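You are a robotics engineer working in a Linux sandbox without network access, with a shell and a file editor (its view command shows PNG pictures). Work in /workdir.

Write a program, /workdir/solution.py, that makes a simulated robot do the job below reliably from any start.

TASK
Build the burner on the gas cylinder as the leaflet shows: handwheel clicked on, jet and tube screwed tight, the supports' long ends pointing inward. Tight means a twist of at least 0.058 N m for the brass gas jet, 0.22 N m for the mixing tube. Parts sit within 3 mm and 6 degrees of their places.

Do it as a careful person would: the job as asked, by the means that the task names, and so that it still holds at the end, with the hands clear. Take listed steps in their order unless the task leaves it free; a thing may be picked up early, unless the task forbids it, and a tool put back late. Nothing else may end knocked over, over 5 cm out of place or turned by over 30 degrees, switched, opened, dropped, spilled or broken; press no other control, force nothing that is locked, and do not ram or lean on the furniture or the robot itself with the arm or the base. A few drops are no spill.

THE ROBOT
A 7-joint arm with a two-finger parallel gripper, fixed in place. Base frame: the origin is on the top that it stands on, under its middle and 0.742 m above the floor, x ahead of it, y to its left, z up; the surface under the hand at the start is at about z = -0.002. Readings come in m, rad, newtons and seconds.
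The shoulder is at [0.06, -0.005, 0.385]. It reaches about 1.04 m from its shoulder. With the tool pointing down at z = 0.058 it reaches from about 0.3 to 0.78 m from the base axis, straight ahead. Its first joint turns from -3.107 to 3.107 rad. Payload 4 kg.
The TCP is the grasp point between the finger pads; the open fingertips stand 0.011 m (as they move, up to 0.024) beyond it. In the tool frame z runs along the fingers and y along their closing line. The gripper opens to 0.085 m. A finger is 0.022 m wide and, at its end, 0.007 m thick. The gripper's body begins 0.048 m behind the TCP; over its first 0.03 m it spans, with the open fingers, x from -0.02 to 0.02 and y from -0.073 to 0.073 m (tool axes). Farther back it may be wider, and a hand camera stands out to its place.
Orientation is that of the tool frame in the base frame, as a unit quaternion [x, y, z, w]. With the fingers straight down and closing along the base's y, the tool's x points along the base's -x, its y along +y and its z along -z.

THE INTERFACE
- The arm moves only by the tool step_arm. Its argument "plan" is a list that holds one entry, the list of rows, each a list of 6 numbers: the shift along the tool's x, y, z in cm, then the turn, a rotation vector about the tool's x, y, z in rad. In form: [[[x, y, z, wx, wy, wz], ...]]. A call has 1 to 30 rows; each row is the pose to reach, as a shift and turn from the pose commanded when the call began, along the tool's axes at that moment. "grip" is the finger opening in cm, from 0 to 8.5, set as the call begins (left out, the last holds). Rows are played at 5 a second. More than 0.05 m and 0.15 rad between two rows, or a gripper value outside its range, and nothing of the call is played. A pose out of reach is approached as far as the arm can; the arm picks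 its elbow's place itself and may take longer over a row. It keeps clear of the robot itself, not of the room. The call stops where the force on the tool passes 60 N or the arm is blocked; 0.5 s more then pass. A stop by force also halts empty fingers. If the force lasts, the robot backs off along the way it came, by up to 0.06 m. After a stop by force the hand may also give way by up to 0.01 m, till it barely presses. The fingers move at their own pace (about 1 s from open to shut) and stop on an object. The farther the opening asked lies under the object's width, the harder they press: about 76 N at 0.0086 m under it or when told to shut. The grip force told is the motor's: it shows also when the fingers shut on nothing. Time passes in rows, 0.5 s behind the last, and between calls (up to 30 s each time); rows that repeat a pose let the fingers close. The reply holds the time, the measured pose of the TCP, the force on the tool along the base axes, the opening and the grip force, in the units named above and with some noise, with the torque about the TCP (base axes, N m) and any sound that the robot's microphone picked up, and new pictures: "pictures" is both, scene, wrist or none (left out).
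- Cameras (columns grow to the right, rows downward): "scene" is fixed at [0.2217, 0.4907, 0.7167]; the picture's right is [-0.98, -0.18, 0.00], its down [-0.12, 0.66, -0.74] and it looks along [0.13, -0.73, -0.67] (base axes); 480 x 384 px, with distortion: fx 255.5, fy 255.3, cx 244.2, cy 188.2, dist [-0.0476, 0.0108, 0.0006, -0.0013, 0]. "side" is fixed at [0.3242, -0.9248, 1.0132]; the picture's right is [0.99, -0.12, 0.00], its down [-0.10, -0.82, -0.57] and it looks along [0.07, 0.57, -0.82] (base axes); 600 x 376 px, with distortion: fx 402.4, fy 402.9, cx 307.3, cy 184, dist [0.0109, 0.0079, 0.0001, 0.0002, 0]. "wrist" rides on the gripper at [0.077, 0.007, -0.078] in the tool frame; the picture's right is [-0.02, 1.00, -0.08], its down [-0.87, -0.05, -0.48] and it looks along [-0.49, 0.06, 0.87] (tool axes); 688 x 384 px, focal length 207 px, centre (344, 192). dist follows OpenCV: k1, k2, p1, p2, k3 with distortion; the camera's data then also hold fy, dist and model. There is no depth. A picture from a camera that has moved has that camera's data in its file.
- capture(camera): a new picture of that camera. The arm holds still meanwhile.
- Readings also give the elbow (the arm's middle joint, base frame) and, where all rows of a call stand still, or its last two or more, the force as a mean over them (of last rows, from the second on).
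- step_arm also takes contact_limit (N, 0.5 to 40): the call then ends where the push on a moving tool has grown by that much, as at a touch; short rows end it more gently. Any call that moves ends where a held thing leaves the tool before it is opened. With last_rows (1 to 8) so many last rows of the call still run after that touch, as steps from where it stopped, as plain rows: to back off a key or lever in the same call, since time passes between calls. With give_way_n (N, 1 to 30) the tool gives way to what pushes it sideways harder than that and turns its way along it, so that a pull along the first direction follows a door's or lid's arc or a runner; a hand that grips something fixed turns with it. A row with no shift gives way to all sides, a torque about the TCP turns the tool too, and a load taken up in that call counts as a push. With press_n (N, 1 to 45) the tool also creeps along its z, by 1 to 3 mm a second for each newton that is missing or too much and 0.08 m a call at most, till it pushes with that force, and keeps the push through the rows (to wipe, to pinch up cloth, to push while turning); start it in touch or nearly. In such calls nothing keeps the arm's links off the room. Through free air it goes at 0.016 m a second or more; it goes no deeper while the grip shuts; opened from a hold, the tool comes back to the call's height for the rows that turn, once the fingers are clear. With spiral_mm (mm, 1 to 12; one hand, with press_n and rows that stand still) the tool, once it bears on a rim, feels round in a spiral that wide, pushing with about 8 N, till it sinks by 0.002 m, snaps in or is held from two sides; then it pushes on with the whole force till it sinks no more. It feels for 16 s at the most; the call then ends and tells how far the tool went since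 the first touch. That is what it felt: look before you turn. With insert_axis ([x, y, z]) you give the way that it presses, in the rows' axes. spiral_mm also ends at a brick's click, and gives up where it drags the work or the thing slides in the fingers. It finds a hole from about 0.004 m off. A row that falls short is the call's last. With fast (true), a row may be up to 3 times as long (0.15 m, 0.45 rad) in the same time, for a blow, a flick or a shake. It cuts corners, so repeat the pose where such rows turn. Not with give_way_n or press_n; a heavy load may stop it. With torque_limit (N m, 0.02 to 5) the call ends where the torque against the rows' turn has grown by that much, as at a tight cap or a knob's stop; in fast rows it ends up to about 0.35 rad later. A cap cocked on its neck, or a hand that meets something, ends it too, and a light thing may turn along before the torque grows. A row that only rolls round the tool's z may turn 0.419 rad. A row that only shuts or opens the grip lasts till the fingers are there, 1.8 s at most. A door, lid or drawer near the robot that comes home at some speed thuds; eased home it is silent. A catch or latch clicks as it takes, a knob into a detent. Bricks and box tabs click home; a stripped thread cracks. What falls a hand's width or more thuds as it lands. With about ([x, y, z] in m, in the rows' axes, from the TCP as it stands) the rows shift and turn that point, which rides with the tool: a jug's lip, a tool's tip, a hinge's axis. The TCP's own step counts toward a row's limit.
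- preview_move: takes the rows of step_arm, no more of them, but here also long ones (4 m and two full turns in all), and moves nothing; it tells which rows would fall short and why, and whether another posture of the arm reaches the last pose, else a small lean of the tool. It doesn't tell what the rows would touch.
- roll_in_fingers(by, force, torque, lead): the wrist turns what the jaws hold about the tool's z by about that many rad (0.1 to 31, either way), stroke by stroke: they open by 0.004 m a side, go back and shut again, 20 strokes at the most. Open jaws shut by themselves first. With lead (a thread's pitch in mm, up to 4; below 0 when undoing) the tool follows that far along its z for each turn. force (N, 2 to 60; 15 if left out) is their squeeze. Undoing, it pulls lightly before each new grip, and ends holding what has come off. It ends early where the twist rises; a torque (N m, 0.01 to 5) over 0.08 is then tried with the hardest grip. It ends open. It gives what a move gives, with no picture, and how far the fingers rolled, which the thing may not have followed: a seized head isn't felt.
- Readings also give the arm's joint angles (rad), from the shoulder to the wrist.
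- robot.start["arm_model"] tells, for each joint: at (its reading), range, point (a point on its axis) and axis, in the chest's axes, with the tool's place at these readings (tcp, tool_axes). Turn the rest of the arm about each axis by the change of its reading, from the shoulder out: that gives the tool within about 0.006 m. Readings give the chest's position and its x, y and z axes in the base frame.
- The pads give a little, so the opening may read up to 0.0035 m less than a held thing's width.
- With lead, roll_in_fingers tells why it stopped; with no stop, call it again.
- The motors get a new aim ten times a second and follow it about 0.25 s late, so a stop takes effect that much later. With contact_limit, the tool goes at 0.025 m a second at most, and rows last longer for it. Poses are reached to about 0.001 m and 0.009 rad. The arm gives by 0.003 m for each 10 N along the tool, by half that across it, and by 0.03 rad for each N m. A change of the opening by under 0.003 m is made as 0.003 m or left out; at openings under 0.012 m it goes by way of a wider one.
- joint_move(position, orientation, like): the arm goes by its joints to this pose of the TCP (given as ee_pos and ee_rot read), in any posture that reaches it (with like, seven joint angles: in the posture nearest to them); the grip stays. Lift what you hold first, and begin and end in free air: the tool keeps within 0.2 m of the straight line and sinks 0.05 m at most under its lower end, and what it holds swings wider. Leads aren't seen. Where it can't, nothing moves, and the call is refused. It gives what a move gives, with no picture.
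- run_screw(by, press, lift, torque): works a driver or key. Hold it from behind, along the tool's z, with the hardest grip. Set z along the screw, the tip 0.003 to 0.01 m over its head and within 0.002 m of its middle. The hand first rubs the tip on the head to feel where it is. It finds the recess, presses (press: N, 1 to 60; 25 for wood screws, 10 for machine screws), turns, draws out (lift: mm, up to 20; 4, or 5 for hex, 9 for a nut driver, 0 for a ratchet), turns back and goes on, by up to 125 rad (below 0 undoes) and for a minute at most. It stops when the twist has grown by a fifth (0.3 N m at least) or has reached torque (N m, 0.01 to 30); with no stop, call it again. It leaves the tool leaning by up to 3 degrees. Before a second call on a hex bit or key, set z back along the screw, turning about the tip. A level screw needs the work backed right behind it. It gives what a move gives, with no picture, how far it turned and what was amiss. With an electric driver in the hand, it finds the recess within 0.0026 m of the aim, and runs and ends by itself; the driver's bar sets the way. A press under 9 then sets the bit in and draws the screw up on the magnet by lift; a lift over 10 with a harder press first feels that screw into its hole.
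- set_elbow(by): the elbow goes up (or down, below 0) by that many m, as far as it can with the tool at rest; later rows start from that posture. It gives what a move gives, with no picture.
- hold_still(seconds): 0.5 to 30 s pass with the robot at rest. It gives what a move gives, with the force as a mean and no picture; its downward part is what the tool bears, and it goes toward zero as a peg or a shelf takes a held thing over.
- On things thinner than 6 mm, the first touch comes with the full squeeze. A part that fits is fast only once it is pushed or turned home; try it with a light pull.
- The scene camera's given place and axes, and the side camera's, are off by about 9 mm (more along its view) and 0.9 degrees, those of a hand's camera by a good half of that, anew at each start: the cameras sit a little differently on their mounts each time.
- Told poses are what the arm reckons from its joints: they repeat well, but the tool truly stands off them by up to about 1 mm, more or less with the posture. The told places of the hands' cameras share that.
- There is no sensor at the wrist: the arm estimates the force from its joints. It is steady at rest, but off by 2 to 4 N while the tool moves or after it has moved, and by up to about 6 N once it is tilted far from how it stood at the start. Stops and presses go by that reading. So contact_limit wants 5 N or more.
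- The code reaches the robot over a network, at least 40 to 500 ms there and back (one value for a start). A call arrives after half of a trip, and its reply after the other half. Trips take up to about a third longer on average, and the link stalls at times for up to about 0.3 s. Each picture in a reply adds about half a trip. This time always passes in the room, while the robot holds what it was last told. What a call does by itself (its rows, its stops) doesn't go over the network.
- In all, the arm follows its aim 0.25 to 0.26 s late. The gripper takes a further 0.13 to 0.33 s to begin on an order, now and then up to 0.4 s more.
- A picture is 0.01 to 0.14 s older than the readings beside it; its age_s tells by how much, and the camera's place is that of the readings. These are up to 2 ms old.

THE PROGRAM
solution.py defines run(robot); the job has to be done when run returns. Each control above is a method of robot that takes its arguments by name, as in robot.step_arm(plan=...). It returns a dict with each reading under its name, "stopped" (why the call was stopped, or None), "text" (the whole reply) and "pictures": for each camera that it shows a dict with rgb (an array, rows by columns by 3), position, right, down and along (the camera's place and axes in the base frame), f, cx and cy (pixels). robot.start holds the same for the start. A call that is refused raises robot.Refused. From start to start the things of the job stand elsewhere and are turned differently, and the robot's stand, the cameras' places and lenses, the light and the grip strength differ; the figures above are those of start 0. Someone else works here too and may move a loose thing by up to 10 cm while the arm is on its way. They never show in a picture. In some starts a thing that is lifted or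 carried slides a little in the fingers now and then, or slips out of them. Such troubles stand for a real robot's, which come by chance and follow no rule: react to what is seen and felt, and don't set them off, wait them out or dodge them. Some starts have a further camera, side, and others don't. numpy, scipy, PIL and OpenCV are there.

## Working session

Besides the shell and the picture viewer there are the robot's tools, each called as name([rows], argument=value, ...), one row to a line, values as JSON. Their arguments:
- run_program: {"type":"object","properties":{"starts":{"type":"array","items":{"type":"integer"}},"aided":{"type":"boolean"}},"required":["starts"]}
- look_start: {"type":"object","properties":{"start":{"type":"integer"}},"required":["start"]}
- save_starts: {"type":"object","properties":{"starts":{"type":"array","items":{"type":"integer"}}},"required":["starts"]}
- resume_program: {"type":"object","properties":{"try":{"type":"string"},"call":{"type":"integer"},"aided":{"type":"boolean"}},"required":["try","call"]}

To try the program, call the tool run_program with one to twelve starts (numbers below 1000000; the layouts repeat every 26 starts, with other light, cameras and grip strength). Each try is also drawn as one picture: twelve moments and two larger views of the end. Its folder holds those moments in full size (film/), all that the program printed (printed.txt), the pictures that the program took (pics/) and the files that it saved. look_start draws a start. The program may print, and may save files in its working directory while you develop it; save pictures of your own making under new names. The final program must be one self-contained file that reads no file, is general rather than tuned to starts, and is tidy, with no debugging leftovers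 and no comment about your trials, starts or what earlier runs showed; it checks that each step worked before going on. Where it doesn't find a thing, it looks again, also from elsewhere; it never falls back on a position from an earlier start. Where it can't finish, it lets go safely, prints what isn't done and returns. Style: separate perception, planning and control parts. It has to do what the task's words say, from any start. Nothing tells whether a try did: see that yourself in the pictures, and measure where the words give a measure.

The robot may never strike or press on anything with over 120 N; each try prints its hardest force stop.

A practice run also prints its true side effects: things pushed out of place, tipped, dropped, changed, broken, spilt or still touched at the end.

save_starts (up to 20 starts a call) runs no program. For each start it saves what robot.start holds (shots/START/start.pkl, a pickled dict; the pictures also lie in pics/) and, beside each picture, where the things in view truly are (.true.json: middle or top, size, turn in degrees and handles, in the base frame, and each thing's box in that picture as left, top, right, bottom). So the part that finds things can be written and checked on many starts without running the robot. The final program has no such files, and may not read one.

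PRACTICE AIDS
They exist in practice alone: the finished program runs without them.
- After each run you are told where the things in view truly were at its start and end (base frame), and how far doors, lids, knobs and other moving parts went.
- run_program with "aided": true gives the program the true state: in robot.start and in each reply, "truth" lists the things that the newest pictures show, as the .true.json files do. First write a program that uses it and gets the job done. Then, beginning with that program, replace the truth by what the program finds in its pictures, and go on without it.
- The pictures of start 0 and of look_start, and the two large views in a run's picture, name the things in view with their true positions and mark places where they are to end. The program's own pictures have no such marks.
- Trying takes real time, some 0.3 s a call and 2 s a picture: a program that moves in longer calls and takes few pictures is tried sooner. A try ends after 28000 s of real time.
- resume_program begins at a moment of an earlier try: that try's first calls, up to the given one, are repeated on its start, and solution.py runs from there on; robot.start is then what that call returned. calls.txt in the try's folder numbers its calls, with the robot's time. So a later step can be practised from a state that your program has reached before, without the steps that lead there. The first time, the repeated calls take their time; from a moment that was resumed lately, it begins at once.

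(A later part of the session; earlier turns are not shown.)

```bash
cd /workdir && cat src/m_arm.py src/p_job.py
```

```text
# ======================================================================================
# Control
# ======================================================================================

ROWS_PER_SECOND = 5
STILL = [0.0] * 6
TOUCH = 8.0  # newtons at which a careful move ends
YIELD = 0.25 * MM  # how far the arm gives for each newton
HOME = 2.5 * MM  # a part that stops less short of its place than this is home
CLICK_TRAVEL = 8 * MM  # a part that clicks on is under way once it is this near


class Arm:
    """The robot's controls, in poses of the base frame. A call that loses the held part raises a Setback."""

    def __init__(self, robot, kinematics):
        self.robot, self.kinematics, self.reading = robot, kinematics, robot.start
        self.camera = Camera(self.reading, self.picture())
        self.hold = None

    @property
    def pose(self):
        return tool_pose(self.reading)

    @property
    def joints(self):
        return np.array(self.reading["joint angles"])

    @property
    def gap(self):
        return float(np.clip(self.reading["finger_gap"], 0, WIDE_OPEN))

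    def picture(self):
        return self.robot.capture(camera="wrist")["pictures"]["wrist"]

    def look(self):
        return View(self.picture(), self.camera, self.gap)

    def call(self, control, **arguments):
        """Runs one control; gives why it stopped, or None."""
        try:
            self.reading = control(**arguments)
        except self.robot.Refused as refusal:
            raise Setback(f"the robot refused a move: {refusal}") from None
        if self.hold and self.gap < max(width_of(self.hold) - 5 * MM, 1.5 * MM):
            part, self.hold = self.hold.part, None
            raise Setback(f"the {part.name} isn't in the fingers")
        return self.reading["stopped"]

    def move(self, target, speed=0.08, **options):
        """Goes straight to the target; gives why it stopped, or None."""
        path = straight_path(pose(), inverse(self.pose) @ target, speed / ROWS_PER_SECOND, 0.14)
        rows = [np.r_[100 * step[:3, 3], rotation_vector(step[:3, :3])].tolist() for step in path]
        return self.call(self.robot.step_arm, plan=[rows[:30]], **options)

    def settle(self, target):
        """Takes out what little the arm is off the target."""
        for _ in range(3):
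            shift, turn = difference(self.pose, target)
            if norm(shift) < 0.25 * MM and norm(turn) < 0.25 * DEG:
                break
            self.move(target)

    def swing(self, goal):
        """Goes to a posture by the joints, in stretches short enough to be taken straight."""
        start = self.joints
        for joints in np.linspace(start, goal, 2 + int(np.abs(goal - start)[:6].max() / 1.2))[1:]:
            tool = self.kinematics.chain(joints)[0]
            stopped = self.call(self.robot.joint_move, position=tool[:3, 3].tolist(), like=joints.tolist(),
                                orientation=Rotation.from_matrix(tool[:3, :3]).as_quat().tolist())
            if norm(difference(self.pose, tool)[0]) > 0.01:
                self.rest(1.5)
                raise Setback(f"the arm stopped on its way: {stopped}")

    def roll(self, angle):
        self.call(self.robot.step_arm, plan=[[[0, 0, 0, 0, 0, angle * k / 4] for k in (1, 2, 3, 4, 4)]])

    def rest(self, seconds):
        self.call(self.robot.hold_still, seconds=seconds)

    def open(self, gap):
        self.hold = None
        if abs(gap - self.gap) > 3 * MM:
            self.call(self.robot.step_arm, plan=[[STILL]], grip=float(100 * gap))

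    def shut(self, hold):
        self.hold = hold
        self.call(self.robot.step_arm, plan=[[STILL]], grip=0.0)

    def press(self, direction, force, seconds, **options):
        axis = self.pose[:3, :3].T @ unit(direction)
        return self.call(self.robot.step_arm, plan=[[STILL] * (seconds * ROWS_PER_SECOND)], press_n=force,
                         insert_axis=axis.tolist(), **options)

    def feel_to(self, target, way, beyond=0.0):
        """Goes gently to the target, coming from along the way, until it touches; gives how far short it is."""
        way = unit(way)
        if self.short_of(target, way) < 12 * MM or not self.move(shifted(target, 8 * MM * way), contact_limit=TOUCH):
            self.move(shifted(target, -beyond * way), speed=0.012, contact_limit=TOUCH)
        return self.short_of(target, way)

    def short_of(self, target, way):
        return difference(target, self.pose)[0] @ unit(way)

    def ease_off(self, way, force):
        """Takes back a push of this force."""
        self.move(shifted(self.pose, force * YIELD * unit(way)))

    def back_away(self):
        self.move(backed(self.pose, STANDOFF), contact_limit=2 * TOUCH)

    def let_go(self):
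        self.open(opening_for(self.hold))
        self.back_away()

    def grasp(self, hold, frame, way):
        """Takes the part that lies in this frame, and draws it clear along the way."""
        tool = frame @ inverse(hold.frame)
        if self.feel_to(tool, -tool[:3, 2]) > 4 * MM:
            raise Setback(f"the fingers met something before they were round the {hold.part.name}")
        if self.reading["stopped"]:
            self.ease_off(EZ, TOUCH)
        self.shut(hold._replace(frame=inverse(self.pose) @ frame))
        if self.gap > width_of(hold) + hold.grip.skew + 2.5 * MM:
            self.open(opening_for(hold))
            raise Setback(f"the {hold.part.name} sits askew in the fingers")
        self.move(shifted(self.pose, way), speed=0.05)

    def lay(self, frame):
        """Lays the held part down in this frame, or where it first bears."""
        self.feel_to(frame @ inverse(self.hold.frame), EZ)
        if self.reading["stopped"]:
            self.ease_off(EZ, TOUCH)
        self.let_go()

    def insert(self, frame, clicks):
        """Slides the held part along its axis into this frame; gives whether it went home."""
        tool, way = frame @ inverse(self.hold.frame), unit(frame[:3, 2])
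        mouth = shifted(tool, (self.hold.part.stroke + 5 * MM) * way)
        self.move(mouth, contact_limit=TOUCH)
        self.settle(mouth)
        self.move(shifted(tool, -1.5 * MM * way), speed=0.012, contact_limit=TOUCH)
        if self.short_of(tool, way) > (CLICK_TRAVEL if clicks else HOME):
            self.press(-way, TOUCH, 2, spiral_mm=6)
        if clicks:
            return self.short_of(tool, way) < CLICK_TRAVEL and self.click(way)
        home = self.short_of(tool, way) < HOME
        self.ease_off(way, TOUCH / 2)
        return home

    def click(self, way):
        """Pushes against the way, harder and harder, until a snap is heard; gives whether it was."""
        force = TOUCH
        while "snap" not in self.reading["text"] and force < 44:
            force += 12
            self.press(-way, force, 2)
        heard = "snap" in self.reading["text"]
        self.ease_off(way, force)
        return heard

    def screw(self, hold, frame, thread):
        """Screws the part in this frame down from above, until the twist has risen to the thread's torque."""
        tool = frame @ inverse(hold.frame)
        if self.feel_to(tool, EZ) > 3 * MM:
            raise Setback(f"the fingers met something before they were round the {hold.part.name}")
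        self.settle(tool)
        while self.short_of(tool, EZ) > -thread.travel - 3 * MM:
            before = self.pose
            stopped = self.call(self.robot.roll_in_fingers, by=20, force=15, torque=thread.torque, lead=thread.pitch / MM)
            if stopped and "torque asked" in stopped:
                self.open(opening_for(hold))
                return self.back_away()
            if self.short_of(before, EZ) > -0.2 * MM:
                break
        raise Setback(f"the {hold.part.name} didn't get tight")


# ======================================================================================
# The job
# ======================================================================================

ATTEMPTS = 8


class Scout:
    """Takes the camera round the table and keeps the scene up to date."""

    def __init__(self, arm, planner, scene):
        self.arm, self.planner, self.scene = arm, planner, scene
        self.rounds = 0

    def travel(self, goal, gap=None):
        """Goes to a posture by a clear route, with the fingers at this opening if one is given."""
        if gap:
            self.arm.open(gap)
        for joints in self.planner.route(self.arm.joints, goal, self.arm.gap, self.arm.hold):
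            self.arm.swing(joints)

    def view_of(self, point, distance, slant, earlier=(), apart=0.0):
        """A list with one new view of the point, from farther off if need be, or none if the arm can't get one."""
        for extra in (0, 0.06, 0.14):
            lookouts = self.planner.lookouts(self.arm.joints, self.arm.camera, point, distance + extra, slant, earlier, apart)
            for joints in lookouts[:3]:
                with contextlib.suppress(Setback):
                    self.travel(joints)
                    self.arm.open(WIDE_OPEN)
                    return [self.arm.look()]
        return []

    def views_of(self, point, distance, slant, count, apart):
        views = []
        for _ in range(count):
            views += self.view_of(point, distance, slant, views, apart)
        if not views:
            raise Setback("the camera can't be brought near enough")
        return views

    def panorama(self):
        """Four views from where the hand is, a quarter turn apart."""
        self.arm.open(WIDE_OPEN)
        quarter = np.copysign(90 * DEG, self.arm.joints[6])
        views = [self.arm.look()]
        for _ in range(3):
            self.arm.roll(float(quarter))
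            views.append(self.arm.look())
        return views

    def overview(self, middle):
        """Views of the table from high up, all round a point, and each time from other places."""
        self.rounds += 1
        phase = azimuth(middle) + (5 + 25 * self.rounds) * DEG
        spots = [np.r_[middle[:2], self.scene.level] + 0.3 * heading(phase + angle) for angle in around(6)]
        views = [view for spot in spots for view in self.view_of(spot, 0.48, 18 * DEG)]
        return views or [self.arm.look()]

    def survey(self):
        """Finds the table, the cylinder, the leaflet and the kit, and measures the camera's mount on the way."""
        scene, camera = self.scene, self.arm.camera
        views = self.panorama()
        calibrate_on_pads(camera, views[:2])
        scene.palette = Palette(views)
        scene.set_table(find_table(views, scene.palette))
        valve = self.seek("cylinder", views, self.arm.pose, lambda: find_cylinder(views, scene.palette))
        views += self.overview(valve[:3, 3])
        cylinder = Thing(CYLINDER, measure_valve(camera, views, valve))
        scene.things.append(cylinder)
        leaflet = self.seek("leaflet", views, valve, lambda: find_leaflet(views, scene.palette, scene.table, scene.things))
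        scene.things.append(Thing(LEAFLET, leaflet, margin=0.01))
        scene.floor = 0.15
        close = self.views_of(cylinder.frame[:3, 3], 0.2, 40 * DEG, 5, 35 * DEG)
        cylinder.frame = scene.valve = calibrate(camera, views + close, cylinder.frame)
        scene.level = apply(scene.valve, -FLANGE_HEIGHT * MM * EZ)[2]
        take_stock(scene, views)
        if len(scene.loose()) < len(KIT):
            take_stock(scene, views + self.overview(valve[:3, 3]))
        scene.floor, scene.headroom = scene.level, 0.14

    def seek(self, name, views, middle, find):
        """What the finder gives; as long as that is nothing, views from round the middle are added."""
        for _ in range(3):
            found = find()
            if found is not None:
                return found
            views += self.overview(middle[:3, 3])
        raise Setback(f"the {name} wasn't found")

    def locate(self, part):
        """The loose parts of this kind, measured from close by."""
        for _ in range(4):
            known = [thing for thing in self.scene.loose() if thing.part is part]
            if not known:
                take_stock(self.scene, self.overview(self.scene.valve[:3, 3]))
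                continue
            spot = known[0].middle
            views = self.views_of(spot, 0.15 + 1.2 * part.shape.reach, 28 * DEG, 2, 30 * DEG)
            found = look_again(self.scene, views, known[0])
            if found and norm(found.middle - spot) < 0.07:
                return [thing for thing in self.scene.loose() if thing.part is part and norm(thing.middle - spot) < 0.07]
        raise Setback(f"the {part.name} wasn't found")

    def inspect(self, seat):
        """The part that is on or over the seat, or None."""
        part, home = seat.part, self.scene.valve @ seat.frame
        views = self.views_of(apply(home, part.shape.middle), 0.15 + 1.2 * part.shape.reach, 45 * DEG, 2, 40 * DEG)
        frame = frame_on_burner(part, home, views)
        self.scene.forget([thing for thing in self.scene.things if thing.seat is seat])
        return None if frame is None else self.scene.put(part, frame, seat)


def sits_at(thing, frame, rise=0.0):
    """Whether the thing is in this frame, or up to so much short of it."""
    x, y, z = apply(inverse(frame), thing.middle) - thing.shape.middle
    axes = (2,) if thing.part.round else (0, 2)
    return (np.hypot(x, y) < 2.8 * MM and -2.5 * MM < z < rise + 2 * MM
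            and all(angle_between(thing.frame[:3, k], frame[:3, k]) < 6 * DEG for k in axes))


class Builder:
    """Puts the parts on the burner one by one, and checks each before it goes on."""

    def __init__(self, robot):
        kinematics = Kinematics(robot.start)
        self.scene = Scene()
        self.planner = Planner(kinematics, self.scene)
        self.arm = Arm(robot, kinematics)
        self.scout = Scout(self.arm, self.planner, self.scene)
        self.to_do = list(SEATS)

    def pick(self, thing, transfer):
        self.scout.travel(transfer.pick.free, opening_for(transfer.hold))
        frame = final_sighting(thing.part, transfer.pick.frame, self.arm.look())
        if frame is None:
            raise Setback(f"the {thing.part.name} isn't where it was")
        self.arm.grasp(transfer.hold, frame, transfer.pick.way)
        self.scene.forget([thing])

    def measure_hold(self):
        hold = self.arm.hold
        self.arm.hold = hold._replace(frame=frame_in_hand(hold.part, hold.frame, self.arm.look()))

    def lay_down(self, berth):
        self.scout.travel(berth.loaded)
        self.scene.put(self.arm.hold.part, berth.frame)
        self.arm.lay(berth.frame)

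    def fetch(self, seat, misplaced):
        """Takes the seat's part in a hold fit for putting it on, laying it anew if need be; gives the berth."""
        goal = self.scene.valve @ seat.start
        for _ in range(4):
            things = [misplaced] if misplaced else self.scout.locate(seat.part)
            for thing in things:
                if transfer := self.planner.transfer(thing, goal, True):
                    self.pick(thing, transfer)
                    return transfer.place
            transfer = self.planner.detour(things[0], goal)
            if transfer is None:
                break
            self.pick(things[0], transfer)
            self.lay_down(transfer.place)
            misplaced = None
        raise Setback(f"no hold was found on the {seat.part.name}")

    def put_on(self, seat, berth):
        self.scout.travel(berth.loaded)
        for _ in range(2):
            self.measure_hold()
            if self.arm.insert(berth.frame, seat.clicks):
                self.scene.put(seat.part, berth.frame, seat)
                return self.arm.let_go()
            self.arm.move(shifted(berth.frame @ inverse(self.arm.hold.frame), berth.way), speed=0.04)
        raise Setback(f"the {seat.part.name} didn't go home")

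    def tighten(self, seat):
        thing = self.scene.put(seat.part, self.scene.valve @ seat.start, seat)
        hold, berth = self.planner.screwing(thing)
        self.scout.travel(berth.free, opening_for(hold))
        self.arm.screw(hold, berth.frame, seat.thread)

    def install(self, seat, disturbed):
        """One attempt at a step of the leaflet; after a setback it first looks at what the seat holds."""
        home = self.scene.valve @ seat.frame
        thing = self.scout.inspect(seat) if disturbed else None
        if not (thing and sits_at(thing, home, seat.thread.travel if seat.thread else 0)):
            self.put_on(seat, self.fetch(seat, thing))
        if seat.thread:
            self.tighten(seat)
        thing = self.scout.inspect(seat)
        if not (thing and sits_at(thing, home)):
            raise Setback(f"the {seat.part.name} doesn't sit in its place")

    def recover(self):
        """Gets the hand free and empty."""
        with contextlib.suppress(Setback):
            self.arm.rest(1.0)
            if self.arm.hold:
                self.lay_down(self.planner.resting_place(self.arm.hold))
        with contextlib.suppress(Setback):
            if self.planner.room(self.arm.joints, self.arm.gap).min() < 0.01:
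                self.arm.back_away()

    def do_step(self, seat):
        for attempt in range(ATTEMPTS):
            self.planner.variety = 0.5 * attempt
            try:
                return self.install(seat, any(thing.seat is seat for thing in self.scene.things))
            except Setback as setback:
                print(f"Setback: {setback}.")
                self.recover()
        raise Setback(f"the {seat.part.name} couldn't be put on")

    def build(self):
        self.scout.survey()
        while self.to_do:
            self.do_step(self.to_do[0])
            self.to_do.pop(0)


def run(robot):
    builder = Builder(robot)
    try:
        builder.build()
        print("The burner is built.")
    except Setback as setback:
        print(f"Stopped: {setback}. Not put on: {', '.join(seat.part.name for seat in builder.to_do)}.")
```

```bash
cd /workdir && cat src/b_solids.py src/c_things.py
```

```text
SKIN = 0.2 * MM  # solids are this much smaller for sight tests, so that they don't hide their own edges


def inset(polygon, by):
    """A counter-clockwise polygon with its sides moved inward."""
    sides = unit(np.roll(polygon, -1, axis=0) - polygon)
    inward = np.column_stack([-sides[:, 1], sides[:, 0]])
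    before = np.roll(inward, 1, axis=0)
    return polygon + by * (inward + before) / (1 + np.sum(inward * before, axis=1))[:, None]


def polygon_distance(points, polygon):
    """How far points in a plane lie outside a polygon (below 0 inside)."""
    sides = np.roll(polygon, -1, axis=0) - polygon
    x, y = points[..., :1] - polygon[:, 0], points[..., 1:] - polygon[:, 1]
    share = np.clip((x * sides[:, 0] + y * sides[:, 1]) / np.sum(sides ** 2, axis=1), 0, 1)
    gap = np.hypot(x - share * sides[:, 0], y - share * sides[:, 1]).min(axis=-1)
    crossed = ((y >= 0) != (y >= sides[:, 1])) & ((x * sides[:, 1] < y * sides[:, 0]) == (sides[:, 1] > 0))
    return np.where(crossed.sum(axis=-1) % 2, -gap, gap)


def line_samples(start, end, spacing):
    """Points along a line, short of its ends, with the line's direction."""
    count = max(1, int(round(norm(end - start) / spacing)))
    share = (np.arange(count) + 1) / (count + 1)
    return start + share[:, None] * (end - start), np.tile(unit(end - start), (count, 1))


class Turned:
    """A solid of revolution about z. The profile is (radius, height) in mm, counter-clockwise."""

    def __init__(self, profile, place=None, smooth=()):
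        self.profile = np.array(profile, float) * MM
        self.place = np.eye(4) if place is None else place
        self.smooth = smooth
        self.core = inset(self.profile, SKIN)
        self.core[self.profile[:, 0] == 0, 0] = 0
        self.corners = np.array([r * heading(angle) + z * EZ for r, z in self.profile for angle in around(16)])

    def distance(self, points):
        return polygon_distance(np.stack([norm(points[..., :2]) + 1e-9, points[..., 2]], axis=-1), self.profile)

    def edges(self, eye, spacing):
        """The rims, and the lines along which the walls turn away from the eye."""
        for k, (radius, height) in enumerate(self.profile):
            if radius > 0 and k not in self.smooth:
                angles = np.linspace(0, 2 * np.pi, max(8, int(2 * np.pi * radius / spacing)), endpoint=False)
                cos, sin = np.cos(angles), np.sin(angles)
                yield (np.column_stack([radius * cos, radius * sin, height + 0 * cos]),
                       np.column_stack([-sin, cos, 0 * cos]))
        for (r0, z0), (r1, z1) in zip(self.profile, np.roll(self.profile, -1, axis=0)):
            if z1 - z0 < SKIN:
                continue
            cosine = (r0 + (r1 - r0) / (z1 - z0) * (eye[2] - z0)) / max(norm(eye[:2]), 1e-9)
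            for side in (1, -1) if abs(cosine) < 1 else ():
                outward = heading(azimuth(eye) + side * np.arccos(cosine))
                yield line_samples(r0 * outward + z0 * EZ, r1 * outward + z1 * EZ, spacing)

    def hides(self, points, eye):
        """Which of the lines from the points to the eye pass through the solid."""
        (r0, z0), (dr, dz) = self.core.T, (np.roll(self.core, -1, axis=0) - self.core).T
        start, way = points[:, None, :], (eye - points)[:, None, :]
        level, slope = dz * r0 + dr * (start[..., 2] - z0), dr * way[..., 2]
        a = dz ** 2 * np.sum(way[..., :2] ** 2, -1) - slope ** 2
        b = dz ** 2 * np.sum(start[..., :2] * way[..., :2], -1) - level * slope
        c = dz ** 2 * np.sum(start[..., :2] ** 2, -1) - level ** 2
        root = np.sqrt(np.maximum(b * b - a * c, 0))
        hidden = np.zeros(len(points), bool)
        for side in (1, -1):
            share = (side * root - b) / np.where(np.abs(a) < 1e-30, 1e-30, a)
            hit = start + share[..., None] * way
            r, z = norm(hit[..., :2]) - r0, hit[..., 2] - z0
            along = (r * dr + z * dz) / (dr ** 2 + dz ** 2)
            on_wall = (np.abs(r * dz - z * dr) < 1e-6 * np.hypot(dr, dz)) & (along >= 0) & (along <= 1)
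            hidden |= np.any(on_wall & (share > 0) & (share < 1), axis=1)
        return hidden


class Prism:
    """A convex outline in x and y (mm, counter-clockwise), drawn out between two heights."""

    def __init__(self, outline, bottom, top, place=None, plain=()):
        self.outline = np.array(outline, float) * MM
        self.heights = bottom * MM, top * MM
        self.place = np.eye(4) if place is None else place
        self.plain = plain
        sides = unit(np.roll(self.outline, -1, axis=0) - self.outline)
        self.normals = np.vstack([np.column_stack([sides[:, 1], -sides[:, 0], 0 * sides[:, 0]]), EZ, -EZ])
        self.offsets = np.r_[np.sum(self.normals[:-2, :2] * self.outline, axis=1), top * MM, -bottom * MM]
        self.corners = np.array([(x, y, z) for x, y in self.outline for z in self.heights])

    def distance(self, points):
        aside = polygon_distance(points[..., :2], self.outline)
        beyond = np.maximum(self.heights[0] - points[..., 2], points[..., 2] - self.heights[1])
        return np.where((aside > 0) & (beyond > 0), np.hypot(aside, beyond), np.maximum(aside, beyond))

    def edges(self, eye, spacing):
        for k, (a, b) in enumerate(zip(self.outline, np.roll(self.outline, -1, axis=0))):
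            yield line_samples(np.r_[a, self.heights[0]], np.r_[a, self.heights[1]], spacing)
            for height in () if k in self.plain else self.heights:
                yield line_samples(np.r_[a, height], np.r_[b, height], spacing)

    def hides(self, points, eye):
        room = self.offsets - SKIN - points @ self.normals.T
        rate = (eye - points) @ self.normals.T
        share = room / np.where(np.abs(rate) < 1e-12, 1e-12, rate)
        return np.where(rate < 0, share, 0).max(axis=1) < np.where(rate >= 0, share, 1).min(axis=1)


class Mouth:
    """The outline (mm) of an opening in a level face."""

    def __init__(self, outline, height, place=None):
        self.corners = np.array([(x, y, height) for x, y in outline]) * MM
        self.place = np.eye(4) if place is None else place

    def distance(self, points):
        return np.full(points.shape[:-1], np.inf)

    def edges(self, eye, spacing):
        return [line_samples(a, b, spacing) for a, b in zip(self.corners, np.roll(self.corners, -1, axis=0))]

    def hides(self, points, eye):
        return np.zeros(len(points), bool)


class Shape:
    """A rigid thing made of solids, which knows the edges that it shows to an eye."""

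    def __init__(self, *solids):
        self.solids = solids
        self.hulls = [apply(solid.place, solid.corners) for solid in solids]
        self.corners = np.vstack(self.hulls)
        self.middle = (self.corners.min(axis=0) + self.corners.max(axis=0)) / 2
        self.reach = norm(self.corners - self.middle).max()

    def distance(self, points):
        return np.min([solid.distance(apply(inverse(solid.place), points)) for solid in self.solids], axis=0)

    def filling(self):
        """About a hundred points spread through the shape."""
        points = self.middle + lattice(*[(axis, self.reach, self.reach / 16) for axis in rotation((0.3, 0.2, 0.1))])
        points = points[self.distance(points) < 0]
        return points[np.linspace(0, len(points) - 1, 100).astype(int)]

    def hides(self, points, eye):
        hidden = np.zeros(len(points), bool)
        for solid in self.solids:
            local = inverse(solid.place)
            hidden |= solid.hides(apply(local, points), apply(local, eye))
        return hidden

    def edges(self, eye, spacing):
        """Points on the visible edges, and the edges' directions there."""
        points, directions = [], []
        for solid in self.solids:
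            for p, d in solid.edges(apply(inverse(solid.place), eye), spacing):
                points.append(apply(solid.place, p))
                directions.append(d @ solid.place[:3, :3].T)
        points, directions = np.vstack(points), np.vstack(directions)
        shown = ~self.hides(points, eye)
        return points[shown], directions[shown]


def rectangle(x0, x1, y0, y1):
    return [(x0, y0), (x1, y0), (x1, y1), (x0, y1)]


# The kit's measures at its nominal size; the actual size is measured on the cylinder.
# The valve's frame sits on top of its flange, with x along the spindle.
FLANGE_HEIGHT = 184.0
BOSS_TOP = 15.3
STUD_TOP = 23.5
SPINDLE_LEVEL = -21.0
SPINDLE_TIP = 109.8
POST_RADIUS = 85.0
POST_TOP = 9.7
POST_ANGLES = (60 * DEG, 180 * DEG, -60 * DEG)
BOARD_TOP = 11.5
BLOCK_TOP = 13.4
SPINDLE = pose(SPINDLE_LEVEL * MM * EZ, axes_from(EX, EZ))
POSTS = [pose(POST_RADIUS * MM * heading(angle), rotation(angle * EZ)) for angle in POST_ANGLES]
UPRIGHT_SHEET = pose(axes=axes_from(-EY, EX))

POST_SOLIDS = [solid for post in POSTS for solid in (
    Prism(rectangle(-10, 10, -6.15, 6.15), -45, POST_TOP, post),
    Mouth(rectangle(-8, 8, -4.18, 4.18), POST_TOP, post))]
VALVE = Shape(
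    Turned([(0, -5.66), (18.48, -5.66), (18.48, 0), (7.55, 0), (7.55, 14), (6.6, BOSS_TOP), (2.95, BOSS_TOP),
            (2.95, 22.5), (2.1, STUD_TOP), (0, STUD_TOP)], smooth=(4, 6, 7)),
    Turned([(0, 16), (5.4, 16), (5.4, 88.8), (3.7, 88.8), (3.7, 108.2), (2.3, SPINDLE_TIP), (0, SPINDLE_TIP)],
           SPINDLE, smooth=(1, 3, 4)),
    *POST_SOLIDS)
RING = Shape(Turned([(84, -50), (91, -50), (91, -47), (84, -47)]), VALVE.solids[0])
CYLINDER = Shape(
    Turned([(0, -184), (85, -184), (85, -166), (96, -130), (96, -90), (92, -50), (84, -48), (15, -36), (15, -6),
            (0, -6)]),
    *[Prism([(84, -184), (101, -184), (101, -178), (84, -170)], -8, 8, turned(UPRIGHT_SHEET, (angle + 45 * DEG) * EZ))
      for angle in around(4)],
    *VALVE.solids)
SLOTS = [pose(np.array([6.9, y, 0]) * MM) for y in (0, -58.1, 58.1)]
LEAFLET = Shape(Prism([(-96, 0), (96, 0), (57, 267)], -213, 213, pose(axes=axes_from(EX, EY)), plain=(1,)))
ROBOT_STAND = Shape(
    Prism(rectangle(-90, 122, -130, 217), 68, 102),
    Turned([(0, -10), (118, -10), (118, 15), (70, 15), (70, 102), (50, 102), (50, 430), (0, 430)]),
    Turned([(0, 102), (26, 102), (26, 810), (100, 810), (100, 1200), (0, 1200)], pose((-56 * MM, 170 * MM, 0))))


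class Grip:
    """A way to pinch a part: at a point (mm), along a closing line, over a width (mm).

    reach is how far the fingertips go below that point (mm); fits says whether the part can be put on like this.
    A skew pinch spans more than the width (mm) until it has turned the part into line.
    """

    def __init__(self, point, line, width, reach, fits=True, skew=0):
        self.point, self.line, self.fits = np.array(point) * MM, unit(line), fits
        self.width, self.reach, self.skew = width * MM, reach * MM, skew * MM


class Part:
    """A loose part. Its frame sits in the middle of the end that goes on first, with z toward the other end.

    rests lists which of its directions point up when it lies; stroke is how far it slides onto its place (mm).
    """

    def __init__(self, name, colour, shape, rests, grips=(), stroke=0, round_=True):
        self.name, self.colour, self.shape, self.rests, self.grips = name, colour, shape, rests, grips
        self.stroke, self.round = stroke * MM, round_

    def spins(self, frame):
        """The frames in which the part looks the same."""
        return [frame @ pose(axes=rotation(angle * EZ)) for angle in around(24 if self.round else 1)]

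    def lying(self, up, spot, scale, turns):
        """The frames of the part at rest on a spot with the given direction up, turned in so many ways."""
        axes = axes_from(up, EX if abs(up[2]) == 1 else EZ).T * scale
        foot = np.r_[(axes @ self.shape.middle)[:2], (self.shape.corners @ axes[2]).min()]
        return [pose(spot, rotation(angle * EZ)) @ pose(-foot, axes)
                for angle in around(1 if self.round and abs(up[2]) == 1 else turns)]


WHEEL = Part(
    "handwheel", "red",
    Shape(Turned([(0, 12), (4.2, 12), (4.2, 0), (15.85, 0), (15.85, 13.4), (15.5, 21.8), (13, 24), (0, 24)],
                 smooth=(1, 5))),
    [EX, EZ, -EZ], [Grip((0, 0, 12), EY, 32, 10), Grip((0, 0, 12), EZ, 24, 10, fits=False)], 13.6)
JET = Part(
    "gas jet", "brass",
    Shape(Turned([(0, 8), (3.3, 8), (3.3, 0), (7.05, 0), (7.05, 9.2), (7.05, 13.1), (2.4, 17), (0, 17)], smooth=(1,))),
    [EX, EZ, -EZ],
    [Grip((0, 0, 8), EY, 14.1, 5.6), Grip((0, 0, 8.5), EZ, 17, 5.6, fits=False),
     *[Grip((0, 0, 7), EY + side * EZ, 14.1, 5.6, fits=False, skew=5) for side in (0.7, -0.7)]], 5.3)
SHIELD = Part(
    "wind shield", "steel",
    Shape(Turned([(8.2, 0), (22, 0), (62.8, 11.8), (62.8, 25.4), (59.6, 25.4), (59.6, 14.5), (23.2, 3.2), (8.2, 3.2)])),
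    [EZ], [Grip((60.8, 0, 21.2), EX, 4, 5)], 32.3)
TUBE = Part(
    "mixing tube", "steel",
    Shape(Turned([(8, 0), (15.2, 0), (15.2, 10), (11.6, 10), (11.6, 52.7), (8, 52.7)])),
    [unit(EX - 0.07 * EZ), EZ, -EZ],
    [Grip((0, 0, 34), EY, 23.2, 10.5), Grip((0, 0, 26.35), EZ, 52.7, 9, fits=False),
     Grip((0, 0, 6), EY, 30.4, 11, fits=False),
     *[Grip((0, 0, 31), EY + side * EZ, 23.2, 10, fits=False, skew=14) for side in (0.5, -0.5)]], 22.9)
HEAD = Part(
    "burner head", "brass",
    Shape(Turned([(12.2, 0), (17, 0), (17, 12), (28, 13.6), (28, 27.3), (21.45, 27.3), (21.45, 21.4), (6.3, 21.4),
                  (6.3, 15), (12.2, 15)])),
    [EZ, EX, -EZ], [Grip((0, 0, 20.5), EY, 56, 9), Grip((0, 0, 19), EY, 56, 6.5)], 13.8)
CAP = Part(
    "burner cap", "black",
    Shape(Turned([(0, 0), (20.5, 0), (20.5, 6), (27.8, 6), (27.8, 14.3), (0, 16.4)])),
    [EZ, EX, -EZ], [Grip((0, 0, 10.2), EY, 55.6, 3.2), Grip((0, 0, 9.5), EY, 55.6, 5.5, fits=False)], 5.7)
SUPPORT = Part(
    "pan support", "black",
    Shape(Prism(rectangle(-6.35, 6.35, 0, 93.2), -2.95, 2.95, UPRIGHT_SHEET, plain=(2,)),
          Prism([(-50.2, 106), (-50.2, 101.3), (-33.5, 93.2), (11.8, 93.2), (21.2, 98.8), (21.2, 106)],
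                -2.95, 2.95, UPRIGHT_SHEET)),
    [EY, -EY], [Grip((0, 0, 97), EY, 5.9, 14), Grip((0, 0, 68), EX, 12.7, 14), Grip((0, 0, 64), EX, 12.7, 2.2),
                Grip((-14.5, 0, 103.5), EX, 71.4, 7)], 24.4, round_=False)
BOARD = Part(
    "parts board", "wood",
    Shape(Prism(rectangle(-72.6, 72.6, -31.1, 31.1), 0, BOARD_TOP),
          Turned([(0, BOARD_TOP), (7, BOARD_TOP), (7, 25), (0, 25)]),
          Turned([(0, BOARD_TOP), (2.7, BOARD_TOP), (2.7, 18), (0, 18)], pose(-46 * MM * EX))),
    [EZ], round_=False)
BLOCK = Part(
    "slotted block", "wood",
    Shape(Prism(rectangle(-50.4, 50.4, -81.6, 81.6), 0, BLOCK_TOP),
          *[Prism(rectangle(-14.6, 14.6, -10.6, 10.6), BLOCK_TOP, 38.5, slot) for slot in SLOTS]),
    [EZ], round_=False)
TRAY_TOPS = {BOARD: BOARD_TOP * MM, BLOCK: BLOCK_TOP * MM}
KIT = (SHIELD, BLOCK, SUPPORT, SUPPORT, SUPPORT, BOARD, WHEEL, CAP, HEAD, TUBE, JET)  # the plainest to see come first

Thread = collections.namedtuple("Thread", "pitch travel torque")


class Seat:
    """A part's place on the burner, in the valve's frame; a threaded part is let go at the start of its thread."""

    def __init__(self, part, frame, thread=None, clicks=False):
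        self.part, self.frame, self.thread, self.clicks = part, frame, thread, clicks
        self.start = frame @ pose((thread.travel if thread else 0) * EZ)


SEATS = (  # in the leaflet's order
    Seat(WHEEL, SPINDLE @ pose(96.7 * MM * EZ), clicks=True),
    Seat(JET, pose(BOSS_TOP * MM * EZ), Thread(pitch=1.0 * MM, travel=2.9 * MM, torque=0.2)),
    Seat(SHIELD, pose()),
    Seat(TUBE, pose(3.2 * MM * EZ), Thread(pitch=1.5 * MM, travel=6.2 * MM, torque=0.5)),
    Seat(HEAD, pose(42.1 * MM * EZ)),
    Seat(CAP, pose(63.7 * MM * EZ)),
    *[Seat(SUPPORT, post @ pose(-14.6 * MM * EZ)) for post in POSTS])


def fingertip(gap):
    """How far the fingertips stand beyond the TCP at this opening."""
    return np.sqrt(0.05715 ** 2 - (gap / 2 - 0.0045) ** 2) - 0.0328


def pads(gap):
    """The two finger pads, in the tool frame."""
    inner, tip = gap / 2 / MM - 0.2, fingertip(gap) / MM
    return Shape(Prism(rectangle(-10.2, 11, inner, inner + 7), tip - 37, tip),
                 Prism(rectangle(-10.2, 11, -inner - 7, -inner), tip - 37, tip))


def corners(low, high):
    return np.array(list(itertools.product(*zip(low, high))), float)


def finger_hulls(gap):
    """Corner points of convex bodies that cover the fingers and the palm, in the tool frame."""
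    inner, tip = gap / 2 / MM, fingertip(gap) / MM
    hulls = [corners((-11, inner, tip - 42), (11, inner + 7, tip)),
             corners((-8, inner, tip - 45), (8, inner + 15, tip - 3)),
             np.vstack([corners((-18, inner, tip - 50), (18, inner + 16, tip - 38)),
                        corners((-20, 4, -75), (20, 22, -65))]),
             np.vstack([corners((-14, inner + 5, tip - 55), (14, inner + 33, tip - 42)),
                        corners((-14, 20, -80), (14, 58 + 0.3 * inner, tip - 78))])]
    palm = np.vstack([corners((-20, -20, -60), (20, 20, -48)), corners((-32, -38, -78), (32, 38, -68))])
    return [hull * MM * (1, side, 1) for hull in hulls for side in (1, -1)] + [palm * MM]


WRIST_HULLS = [corners(low, high) * MM for low, high in (
    ((59, -12, -92), (94, 12, -59)), ((-52, -16, -97), (-28, 16, -56)),
    ((-32, -32, -100), (32, 32, -70)), ((-42, -46, -140), (75, 46, -100)))]
```

```bash
cd /workdir && cat src/e_scene.py src/h_known.py src/i_find.py
```

```text
class Thing:
    """Something in the room, with the room to leave round it; a part on the burner has its seat."""

    def __init__(self, shape, frame, margin=0.0, part=None, seat=None):
        self.shape, self.frame, self.margin, self.part, self.seat = shape, frame, margin, part, seat

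    @property
    def middle(self):
        return apply(self.frame, self.shape.middle)

    def hulls(self):
        return [apply(self.frame, hull) for hull in self.shape.hulls]

    def distance(self, points):
        return self.shape.distance(apply(inverse(self.frame), points)) - self.margin

    def hides(self, points, eye):
        local = inverse(self.frame)
        return self.shape.hides(apply(local, points), apply(local, eye))


class Palette:
    """The colours of the wooden table and of the dull room in this light, and cues measured against them."""

    def __init__(self, views):
        tones = np.vstack([view.tones[view.open_sight][::7] for view in views])
        hues = tones[tones[:, 2] > np.percentile(tones[:, 2], 15), :2]
        warmth = hues @ (2, 1)
        self.room, self.table = (np.median(hues[np.abs(warmth - level) < 0.05], axis=0)
                                 for level in np.percentile(warmth, (15, 95)))
        for _ in range(5):
            wooden = self.woodiness(hues) > WOOD_SHARE
            self.room, self.table = np.median(hues[~wooden], axis=0), np.median(hues[wooden], axis=0)

    def woodiness(self, tones):
        """0 for the room's colour, 1 for the table's."""
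        way = (self.table - self.room) * (4, 1)
        return (tones[..., :2] - self.room) @ way / ((self.table - self.room) @ way)

    def likeness(self, colour, tones, ground):
        """How much the tones look like this colour against a wooden ground, from 0 to 1."""
        redder, yellower, lighter = (tones - ground).transpose(2, 0, 1)
        dull = ramp(self.woodiness(tones), 0.75, 0.4)
        cues = {"red": ramp(redder, 0.15, 0.4),
                "brass": np.maximum(ramp(yellower - 0.8 * redder, 0.03, 0.25), 0.7 * ramp(lighter, 0.1, 0.5)),
                "steel": dull,
                "black": dull * ramp(lighter, 0.15, -0.15),
                "wood": ramp(norm(np.dstack([2 * redder, 2 * yellower, np.maximum(lighter, 0)])), 0.06, 0.2)}
        return cues[colour] * ramp(self.woodiness(ground), 0.5, 0.75)


class Chart:
    """A square grid over the table, on which level planes are drawn as seen from straight above."""

    def __init__(self, middle, reach, cell):
        self.corner, self.cell, self.count = np.asarray(middle)[:2] - reach, cell, int(2 * reach / cell)

    def points(self, cells, height):
        """The points at (column, row) cells."""
        flat = self.corner + np.asarray(cells) * self.cell
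        return np.concatenate([flat, np.full(flat.shape[:-1] + (1,), height)], axis=-1)

    def grid(self, height):
        return self.points(np.dstack(np.meshgrid(*[np.arange(self.count)] * 2)), height)

    @staticmethod
    def draw(view, image, grid):
        """The image laid on a grid of points, and which of them the view shows."""
        pixels = view.project(grid)
        return cv2.remap(image.astype(np.float32), pixels.astype(np.float32), None, cv2.INTER_LINEAR), view.shows(pixels)

    def peaks(self, response, spacing, count, height):
        """The points with the strongest response, at least a spacing apart."""
        tops = (response > 0) & (response == ndimage.maximum_filter(response, int(2 * spacing / self.cell) + 1))
        order = np.argsort(-response[tops])[:count]
        return self.points(np.argwhere(tops)[order, ::-1], height), response[tops][order]


WOOD_SHARE = 0.6
ROOM = Chart((0, 0), 1.4, 10 * MM)


def wood_votes(views, palette, height):
    """For each cell of the room's chart: 1 where the views show wood behind it, -1 where they don't."""
    total = count = 0
    for view in views:
        wood, shown = ROOM.draw(view, palette.woodiness(view.tones) > WOOD_SHARE, ROOM.grid(height))
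        total, count = total + (2 * wood - 1) * shown, count + shown
    return total / np.maximum(count, 1)


def find_table(views, palette):
    """The corners of the table top, counter-clockwise."""
    labels, _ = ndimage.label(ndimage.binary_opening(wood_votes(views, palette, 0.0) > 0, iterations=2))
    areas = np.bincount(labels.ravel())[1:]
    cells = np.argwhere(np.isin(labels, 1 + np.flatnonzero(areas > 0.1 * areas.max())))[:, ::-1]
    return ROOM.points(cv2.boxPoints(cv2.minAreaRect(cells.astype(np.float32))), 0.0)[:, :2]


def stencil(outline, rim):
    """A filter for the room's chart that wants no wood inside an outline, and wood in a rim round it."""
    distance = polygon_distance(Chart((0, 0), 0.305, ROOM.cell).grid(0.0)[..., :2] + ROOM.cell / 2, outline)
    inside, beside = distance < 0, (distance > rim[0]) & (distance < rim[1])
    return beside / beside.sum() - 2 * inside / inside.sum()


def find_cylinder(views, palette):
    """The valve's frame, roughly, or None."""
    body = 0.08 * np.column_stack([np.cos(around(16)), np.sin(around(16))])
    response = cv2.filter2D(wood_votes(views, palette, 0.09), -1, stencil(body, (0.04, 0.08)))
    rings = []
    for spot in ROOM.peaks(response, 0.08, 5, FLANGE_HEIGHT * MM)[0]:
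        offsets = lattice((EX, 51 * MM, 3 * MM), (EY, 51 * MM, 3 * MM), (EZ, 30 * MM, 7.5 * MM))
        rings += scan(RING, [pose(spot - 8 * MM * EZ)], offsets, views)
    for _, ring in sorted(rings, key=lambda result: -result[0])[:2]:
        offsets = lattice((EX, 4 * MM, 2 * MM), (EY, 4 * MM, 2 * MM), (EZ, 6 * MM, 6 * MM))
        for _, frame in scan(VALVE, [turned(ring, angle * EZ) for angle in around(120)], offsets, views)[:1]:
            frame = fit(VALVE, frame, views, valve_freedoms(frame))
            if agreement(VALVE, frame, views) > 0.2:
                return frame
    return None


def measure_valve(camera, views, valve):
    """The valve's frame from views all round it, which also correct the camera's mount."""
    offsets = lattice((EX, 12 * MM, 2 * MM), (EY, 12 * MM, 2 * MM), (EZ, 27 * MM, 3 * MM))
    sizes = [sized(rigid(valve), scale) for scale in np.arange(0.93, 1.08, 0.02)]
    results = []
    for _, frame in scan(VALVE, sizes, offsets, views)[2::-1]:
        frame = calibrate(camera, views, frame)
        results.append((agreement(VALVE, frame, views), frame, camera.mount))
    _, valve, camera.mount = max(results, key=first)
    return valve


def wood_share(shape, frame, views, palette):
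    """The share of the shape that would lie where the views show the bare table."""
    wooden = []
    for view in views:
        pixels = view.project(apply(frame, shape.filling))
        wooden.extend(palette.woodiness(view.tones[view.cells(pixels[view.shows(pixels)])]) > WOOD_SHARE)
    return np.mean(wooden) if wooden else 1.0


def find_leaflet(views, palette, table, things):
    """The frame of the leaflet's stand, or None."""
    votes, floor = wood_votes(views, palette, 0.0), ROOM.grid(0.0)
    votes[polygon_distance(floor[..., :2], table) > 0] *= 0.4
    for thing in things:
        votes[thing.distance(floor + 0.08 * EZ) < 0.02] = 0.5
    footprint = np.array(rectangle(-0.2, 0.2, -0.09, 0.09))
    tries = []
    for angle in around(72)[:36]:
        turn = rotation(angle * EZ)
        response = cv2.filter2D(votes, -1, stencil(footprint @ turn[:2, :2].T, (0.015, 0.04)))
        tries += [(strength, pose(spot, turn)) for spot, strength in zip(*ROOM.peaks(response, 0.05, 2, 0.0))]

    def fitted(frame, windows):
        origin = frame[:3, 3]
        moves = [slide(EX, 0.03), slide(EY, 0.03), slide(EZ, 2 * MM), swing(EZ, origin, 8 * DEG), swell(origin, 0.01)]
        frame = fit(LEAFLET, frame, views, moves, windows)
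        growth = 0.5 * min(size_of(frame) - 1, 0.06)  # counts for the sheet's edge against the border printed on it
        return agreement(LEAFLET, frame, views) - wood_share(LEAFLET, frame, views, palette) + growth, frame

    frames = [sized(turned(frame, angle * EZ), 1.06) for _, frame in sorted(tries, key=first)[-8:] for angle in around(2)]
    _, rough = max((fitted(frame, (16, 12, 8, 5, 3, 2)) for frame in frames), key=first)
    frames = [rough @ expm(swell(-0.09 * EY, scale - size_of(rough))) for scale in np.arange(0.88, 1.13, 0.03)]
    merit, frame = max((fitted(frame, (8, 5, 3, 2)) for frame in frames), key=first)
    return frame if merit > 0.0 else None


class Scene:
    """What is known of the room."""

    def __init__(self):
        self.things = [Thing(ROBOT_STAND, pose())]
        self.palette = self.table = self.bounds = self.valve = None
        self.level = 0.0  # the table's height
        self.floor = 0.3  # the hand stays above this height, which is lowered once the tall things are known
        self.headroom = 0.0  # and this much higher on its longer ways

    def set_table(self, table):
        """Walls may stand at the table's edges, so the arm stays over the table or its own base."""
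        base = np.array([0.2 * heading(angle)[:2] for angle in around(8)])
        self.table = table
        self.bounds = cv2.convexHull(np.vstack([table, base]).astype(np.float32))[:, 0].astype(float)

    def all(self, part):
        return [thing for thing in self.things if thing.part is part]

    def loose(self):
        return [thing for thing in self.things if thing.part and not thing.seat]

    def forget(self, things):
        self.things = [thing for thing in self.things if thing not in things]

    def put(self, part, frame, seat=None):
        """Notes a part in this frame, in place of what its seat held."""
        self.forget([thing for thing in self.things if seat and thing.seat is seat])
        self.things.append(Thing(part.shape, frame, part=part, seat=seat))
        return self.things[-1]

    def distance(self, points, ignored=None, sight=0.1):
        """How far the points are from the things and the walls; things beyond the sight may be passed over."""
        distances = -polygon_distance(points[:, :2], self.bounds)
        for thing in self.things:
            near = norm(points - thing.middle) < thing.shape.reach + sight
            if thing is not ignored and near.any():
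                distances[near] = np.minimum(distances[near], thing.distance(points[near]))
        return distances

    def hides(self, point, eye):
        """Whether a thing other than those at the point stands between it and the eye."""
        return any(thing.hides(point[None], eye)[0] for thing in self.things
                   if thing.distance(point[None])[0] > 0 and norm(thing.middle - point) > 0.02)


LIKELY = 0.38  # the merit from which a thing counts as seen
CERTAIN = 0.5


def resting_moves(frame, shape):
    """The freedoms of a thing that rests on a level face."""
    return [slide(EX, 5 * MM), slide(EY, 5 * MM), slide(EZ, 0.5 * MM), swing(EZ, apply(frame, shape.middle), 10 * DEG)]


def free_moves(frame, shape):
    middle = apply(frame, shape.middle)
    return [slide(axis, 5 * MM) for axis in np.eye(3)] + [swing(axis, middle, 5 * DEG) for axis in np.eye(3)]


def best_fit(shape, frames, views, freedoms):
    """The agreement and the frame of the best fit that starts from one of the frames."""
    fitted = [fit(shape, frame, views, freedoms(frame, shape)) for frame in frames]
    return max(((agreement(shape, frame, views), frame) for frame in fitted), key=first)


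def best_views(views, points):
    """The three nearest views that show most of the points."""
    showing = [view for view in views if view.shows(view.project(points)).mean() > 0.5]
    return sorted(showing, key=lambda view: norm(view.eye - points[0]))[:3]


def surroundings(rgb, radius):
    """The tones that the picture would have without things of up to this radius in pixels."""
    return tones_of(cv2.medianBlur(np.ascontiguousarray(rgb), 2 * int(min(1.2 * radius + 8, 120)) + 1))


class Search:
    """Looks in a set of views for one more part of a kind, past the things that the scene already holds."""

    def __init__(self, scene, views, part):
        self.scene, self.part, self.shape = scene, part, part.shape
        others = [thing for thing in scene.things if thing.part not in (part, *TRAY_TOPS) or thing.seat]
        self.views = [view.past(others) for view in views]
        self.chart = Chart(scene.valve[:3, 3], 0.75, 2.5 * MM)
        self.grid = self.chart.grid(scene.level + 0.01)

    def plan(self):
        """The table as seen from straight above, and which cells were seen; the others get the table's colour."""
        total = weights = 0
        for view in self.views:
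            rgb, shown = self.chart.draw(view, view.rgb, self.grid)
            drop, distance = view.eye[2] - self.scene.level, norm(self.grid - view.eye)
            weight = (shown & (distance < 2.2 * drop)) * (drop / distance ** 2) ** 3
            total, weights = total + rgb * weight[..., None], weights + weight
        rgb, seen = (total / np.maximum(weights, 1e-9)[..., None]).astype(np.uint8), weights > 0
        wooden = seen & (self.scene.palette.woodiness(tones_of(rgb)) > WOOD_SHARE)
        rgb[~seen] = (blur(rgb * wooden[..., None], 25) / (blur(wooden, 25)[..., None] + 1e-6))[~seen]
        return rgb, seen

    def patches(self, rgb, seen):
        """For each cell, how much it looks like the middle of a patch of the part's size and colour."""
        radius = self.shape.reach / self.chart.cell
        cue = seen * self.scene.palette.likeness(self.part.colour, tones_of(rgb), surroundings(rgb, radius))
        inner, outer = (blur(cue, sigma) / (blur(seen, sigma) + 0.1) for sigma in (0.4 * radius, 1.1 * radius))
        return inner - outer

    def outlines(self, rgb, seen):
        """For each cell, how well the edges round it match the outline of the part lying flat."""
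        edges = edge_maps(2 * vivid(rgb)) * ndimage.binary_erosion(seen)
        best = 0
        for frame in self.part.lying(self.part.rests[0], np.zeros(3), size_of(self.scene.valve), 48):
            points, directions = self.shape.edges(apply(inverse(frame), 2 * EZ), 0.015)
            cells = np.round(apply(frame, points) / self.chart.cell).astype(int)
            total = np.zeros(seen.shape, np.int32)
            for (column, row, _), direction in zip(cells, edge_bin(np.cross(directions @ frame[:3, :3].T, EZ))):
                total += np.roll(edges[direction], (-row, -column), axis=(0, 1))
            best = np.maximum(best, total / (255 * len(cells)))
        return best - 0.15

    def lies(self, spot):
        """The frames in which the part may lie at a spot: a list for each of its faces and for each surface."""
        scale = size_of(self.scene.valve)
        trays = [thing.part for thing in self.scene.things
                 if thing.part in TRAY_TOPS and thing.distance(spot[None])[0] < 0.01]
        return [self.part.lying(up, spot + height * scale * EZ, scale, 24 if self.part.round else 72)
                for up in self.part.rests for height in [0] + [TRAY_TOPS[tray] for tray in trays]]

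    def guesses(self):
        """The lies that the part may be near, place by place, the likeliest first."""
        for block in self.scene.all(BLOCK) if self.part is SUPPORT else ():
            leans = [pose(BLOCK_TOP * MM * EZ, rotation(angle * EZ) @ rotation(-3 * DEG * EY)) for angle in around(2)]
            yield [[block.frame @ slot @ lean for lean in leans] for slot in SLOTS]
        response = (self.patches if self.part.round else self.outlines)(*self.plan())
        response *= polygon_distance(self.grid[..., :2], self.scene.table) < 0
        spots, strengths = self.chart.peaks(response, self.shape.reach, 6, self.scene.level)
        yield from map(self.lies, spots[strengths > 0.1])

    def colour_match(self, thing, views):
        """How much more of the part's colour the views show inside the thing's outline than round it."""
        matches = []
        for view in views:
            inside = view.cover(thing.hulls(), 0)
            radius = np.sqrt(inside.sum() / np.pi)
            rim = view.cover(thing.hulls(), 2 + int(0.3 * radius)) & ~view.cover(thing.hulls(), 1)
            cue = self.scene.palette.likeness(self.part.colour, view.tones, surroundings(view.rgb, 1.4 * radius))
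            shares = [cue[area & view.open_sight].sum() / (1 + np.sum(area & view.open_sight)) for area in (inside, rim)]
            matches.append(shares[0] - shares[1])
        return np.mean(matches)

    def match(self, frames):
        """How well the views bear out the part near one of these frames, and the thing that it then is."""
        points = apply(frames[0], self.shape.filling)
        views = best_views(self.views, points)
        if not views:
            return 0.0, None
        step, reach = 1.3 * norm(views[0].eye - points[0]) / views[0].focal, min(7 * MM + 0.4 * self.shape.reach, 0.02)
        scanned = scan(self.shape, frames, lattice((EX, reach, step), (EY, reach, step)), views)
        edges, frame = best_fit(self.shape, [frame for _, frame in scanned[:4]], views, resting_moves)
        leaning = best_fit(self.shape, [frame], views, free_moves)
        if leaning[0] > edges + 0.1:
            edges, frame = leaning
        if np.mean(self.scene.distance(apply(frame, self.shape.filling)) < MM) > 0.4:
            return 0.0, None
        thing = Thing(self.shape, frame, part=self.part)
        return 0.7 * edges + 0.3 * self.colour_match(thing, views), thing

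    def find(self):
        """The thing, or None."""
        best = (LIKELY, None)
        for lies in self.guesses():
            best = max(best, *map(self.match, lies), key=first)
            if best[0] > CERTAIN:
                break
        return best[1]


def take_stock(scene, views):
    """Looks afresh for everything loose."""
    scene.forget(scene.loose())
    for rank, part in enumerate(KIT):
        if len(scene.all(part)) <= KIT[:rank].count(part):
            scene.things += filter(None, [Search(scene, views, part).find()])


def look_again(scene, views, thing):
    """Brings a thing and the parts next to it up to date; gives the thing as it is now, or None."""
    near = [other for other in scene.loose() if norm(other.middle - thing.middle) < 0.15 and other.part not in TRAY_TOPS]
    current = None
    for other in sorted(near, key=lambda other: KIT.index(other.part)):
        scene.forget([other])
        found = Search(scene, views, other.part).find()
        scene.things += filter(None, [found or other is not thing and other])
        current = found if other is thing else current
    return current


def across(view, point):
    """Two directions across the line of sight to the point."""
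    return axes_from(point - view.eye, view.pose[:3, 0]).T[:2]


def final_sighting(part, frame, view):
    """The part's frame as a view from just before the grasp corrects it, or None if it isn't there."""
    sideways = across(view, apply(frame, part.shape.middle))
    _, found = scan(part.shape, [frame], lattice(*[(way, 3 * MM, 0.75 * MM) for way in sideways]), [view])[0]
    found = fit(part.shape, found, [view], [slide(way, 2 * MM) for way in sideways], windows=(2, 1.5, 1.2))
    return found if agreement(part.shape, found, [view]) > 0.25 else None


def frame_in_hand(part, frame, view):
    """Where a held part is in the tool frame, given where it should be: it may have slid or swung between the pads."""
    x, y, z = view.tool[:3, :3].T
    pinch, expected = apply(view.tool, (fingertip(view.gap) - 6 * MM) * EZ), view.tool @ frame

    def freedoms(slip):
        return lambda *_: [slide(x, 0.7 * MM), slide(y, 0.3 * MM), slide(z, 0.7 * MM), slide(EZ - y * y[2], slip),
                           swing(x, pinch, 0.5 * DEG), swing(y, pinch, slip / 0.05), swing(z, pinch, 0.5 * DEG)]

    stayed = best_fit(part.shape, [expected], [view], freedoms(1 * MM))
    swung = [turned(expected, angle * DEG * y, pinch) for angle in range(-30, 31, 5)]
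    scanned = scan(part.shape, swung, lattice((x, 2 * MM, MM), (unit(EZ - y * y[2]), 12 * MM, MM)), [view])
    slipped = best_fit(part.shape, [frame for _, frame in scanned[:3]], [view], freedoms(4 * MM))
    return inverse(view.tool) @ (slipped if slipped[0] > stayed[0] + 0.08 else stayed)[1]


def frame_on_burner(part, home, views):
    """The frame of a part that sits on its place or askew over it, or None."""
    x, y, z = rigid(home)[:3, :3].T
    match, frame = best_fit(part.shape, [shifted(home, rise * MM * z) for rise in (0, 3, 6)], views, free_moves)
    if match < 0.45:
        leans = [np.zeros(3)] + [tilt * DEG * (x * np.cos(angle) + y * np.sin(angle))
                                 for tilt in (10, 20) for angle in around(8)]
        scanned = scan(part.shape, [shifted(turned(home, lean), part.stroke / 2 * z) for lean in leans],
                       lattice((x, 6 * MM, 2 * MM), (y, 6 * MM, 2 * MM), (z, part.stroke / 2 + 4 * MM, 2 * MM)), views)
        askew = best_fit(part.shape, [frame for _, frame in scanned[:4]], views, free_moves)
        if askew[0] > match + 0.1:
            match, frame = askew
    return frame if match > 0.3 else None
```

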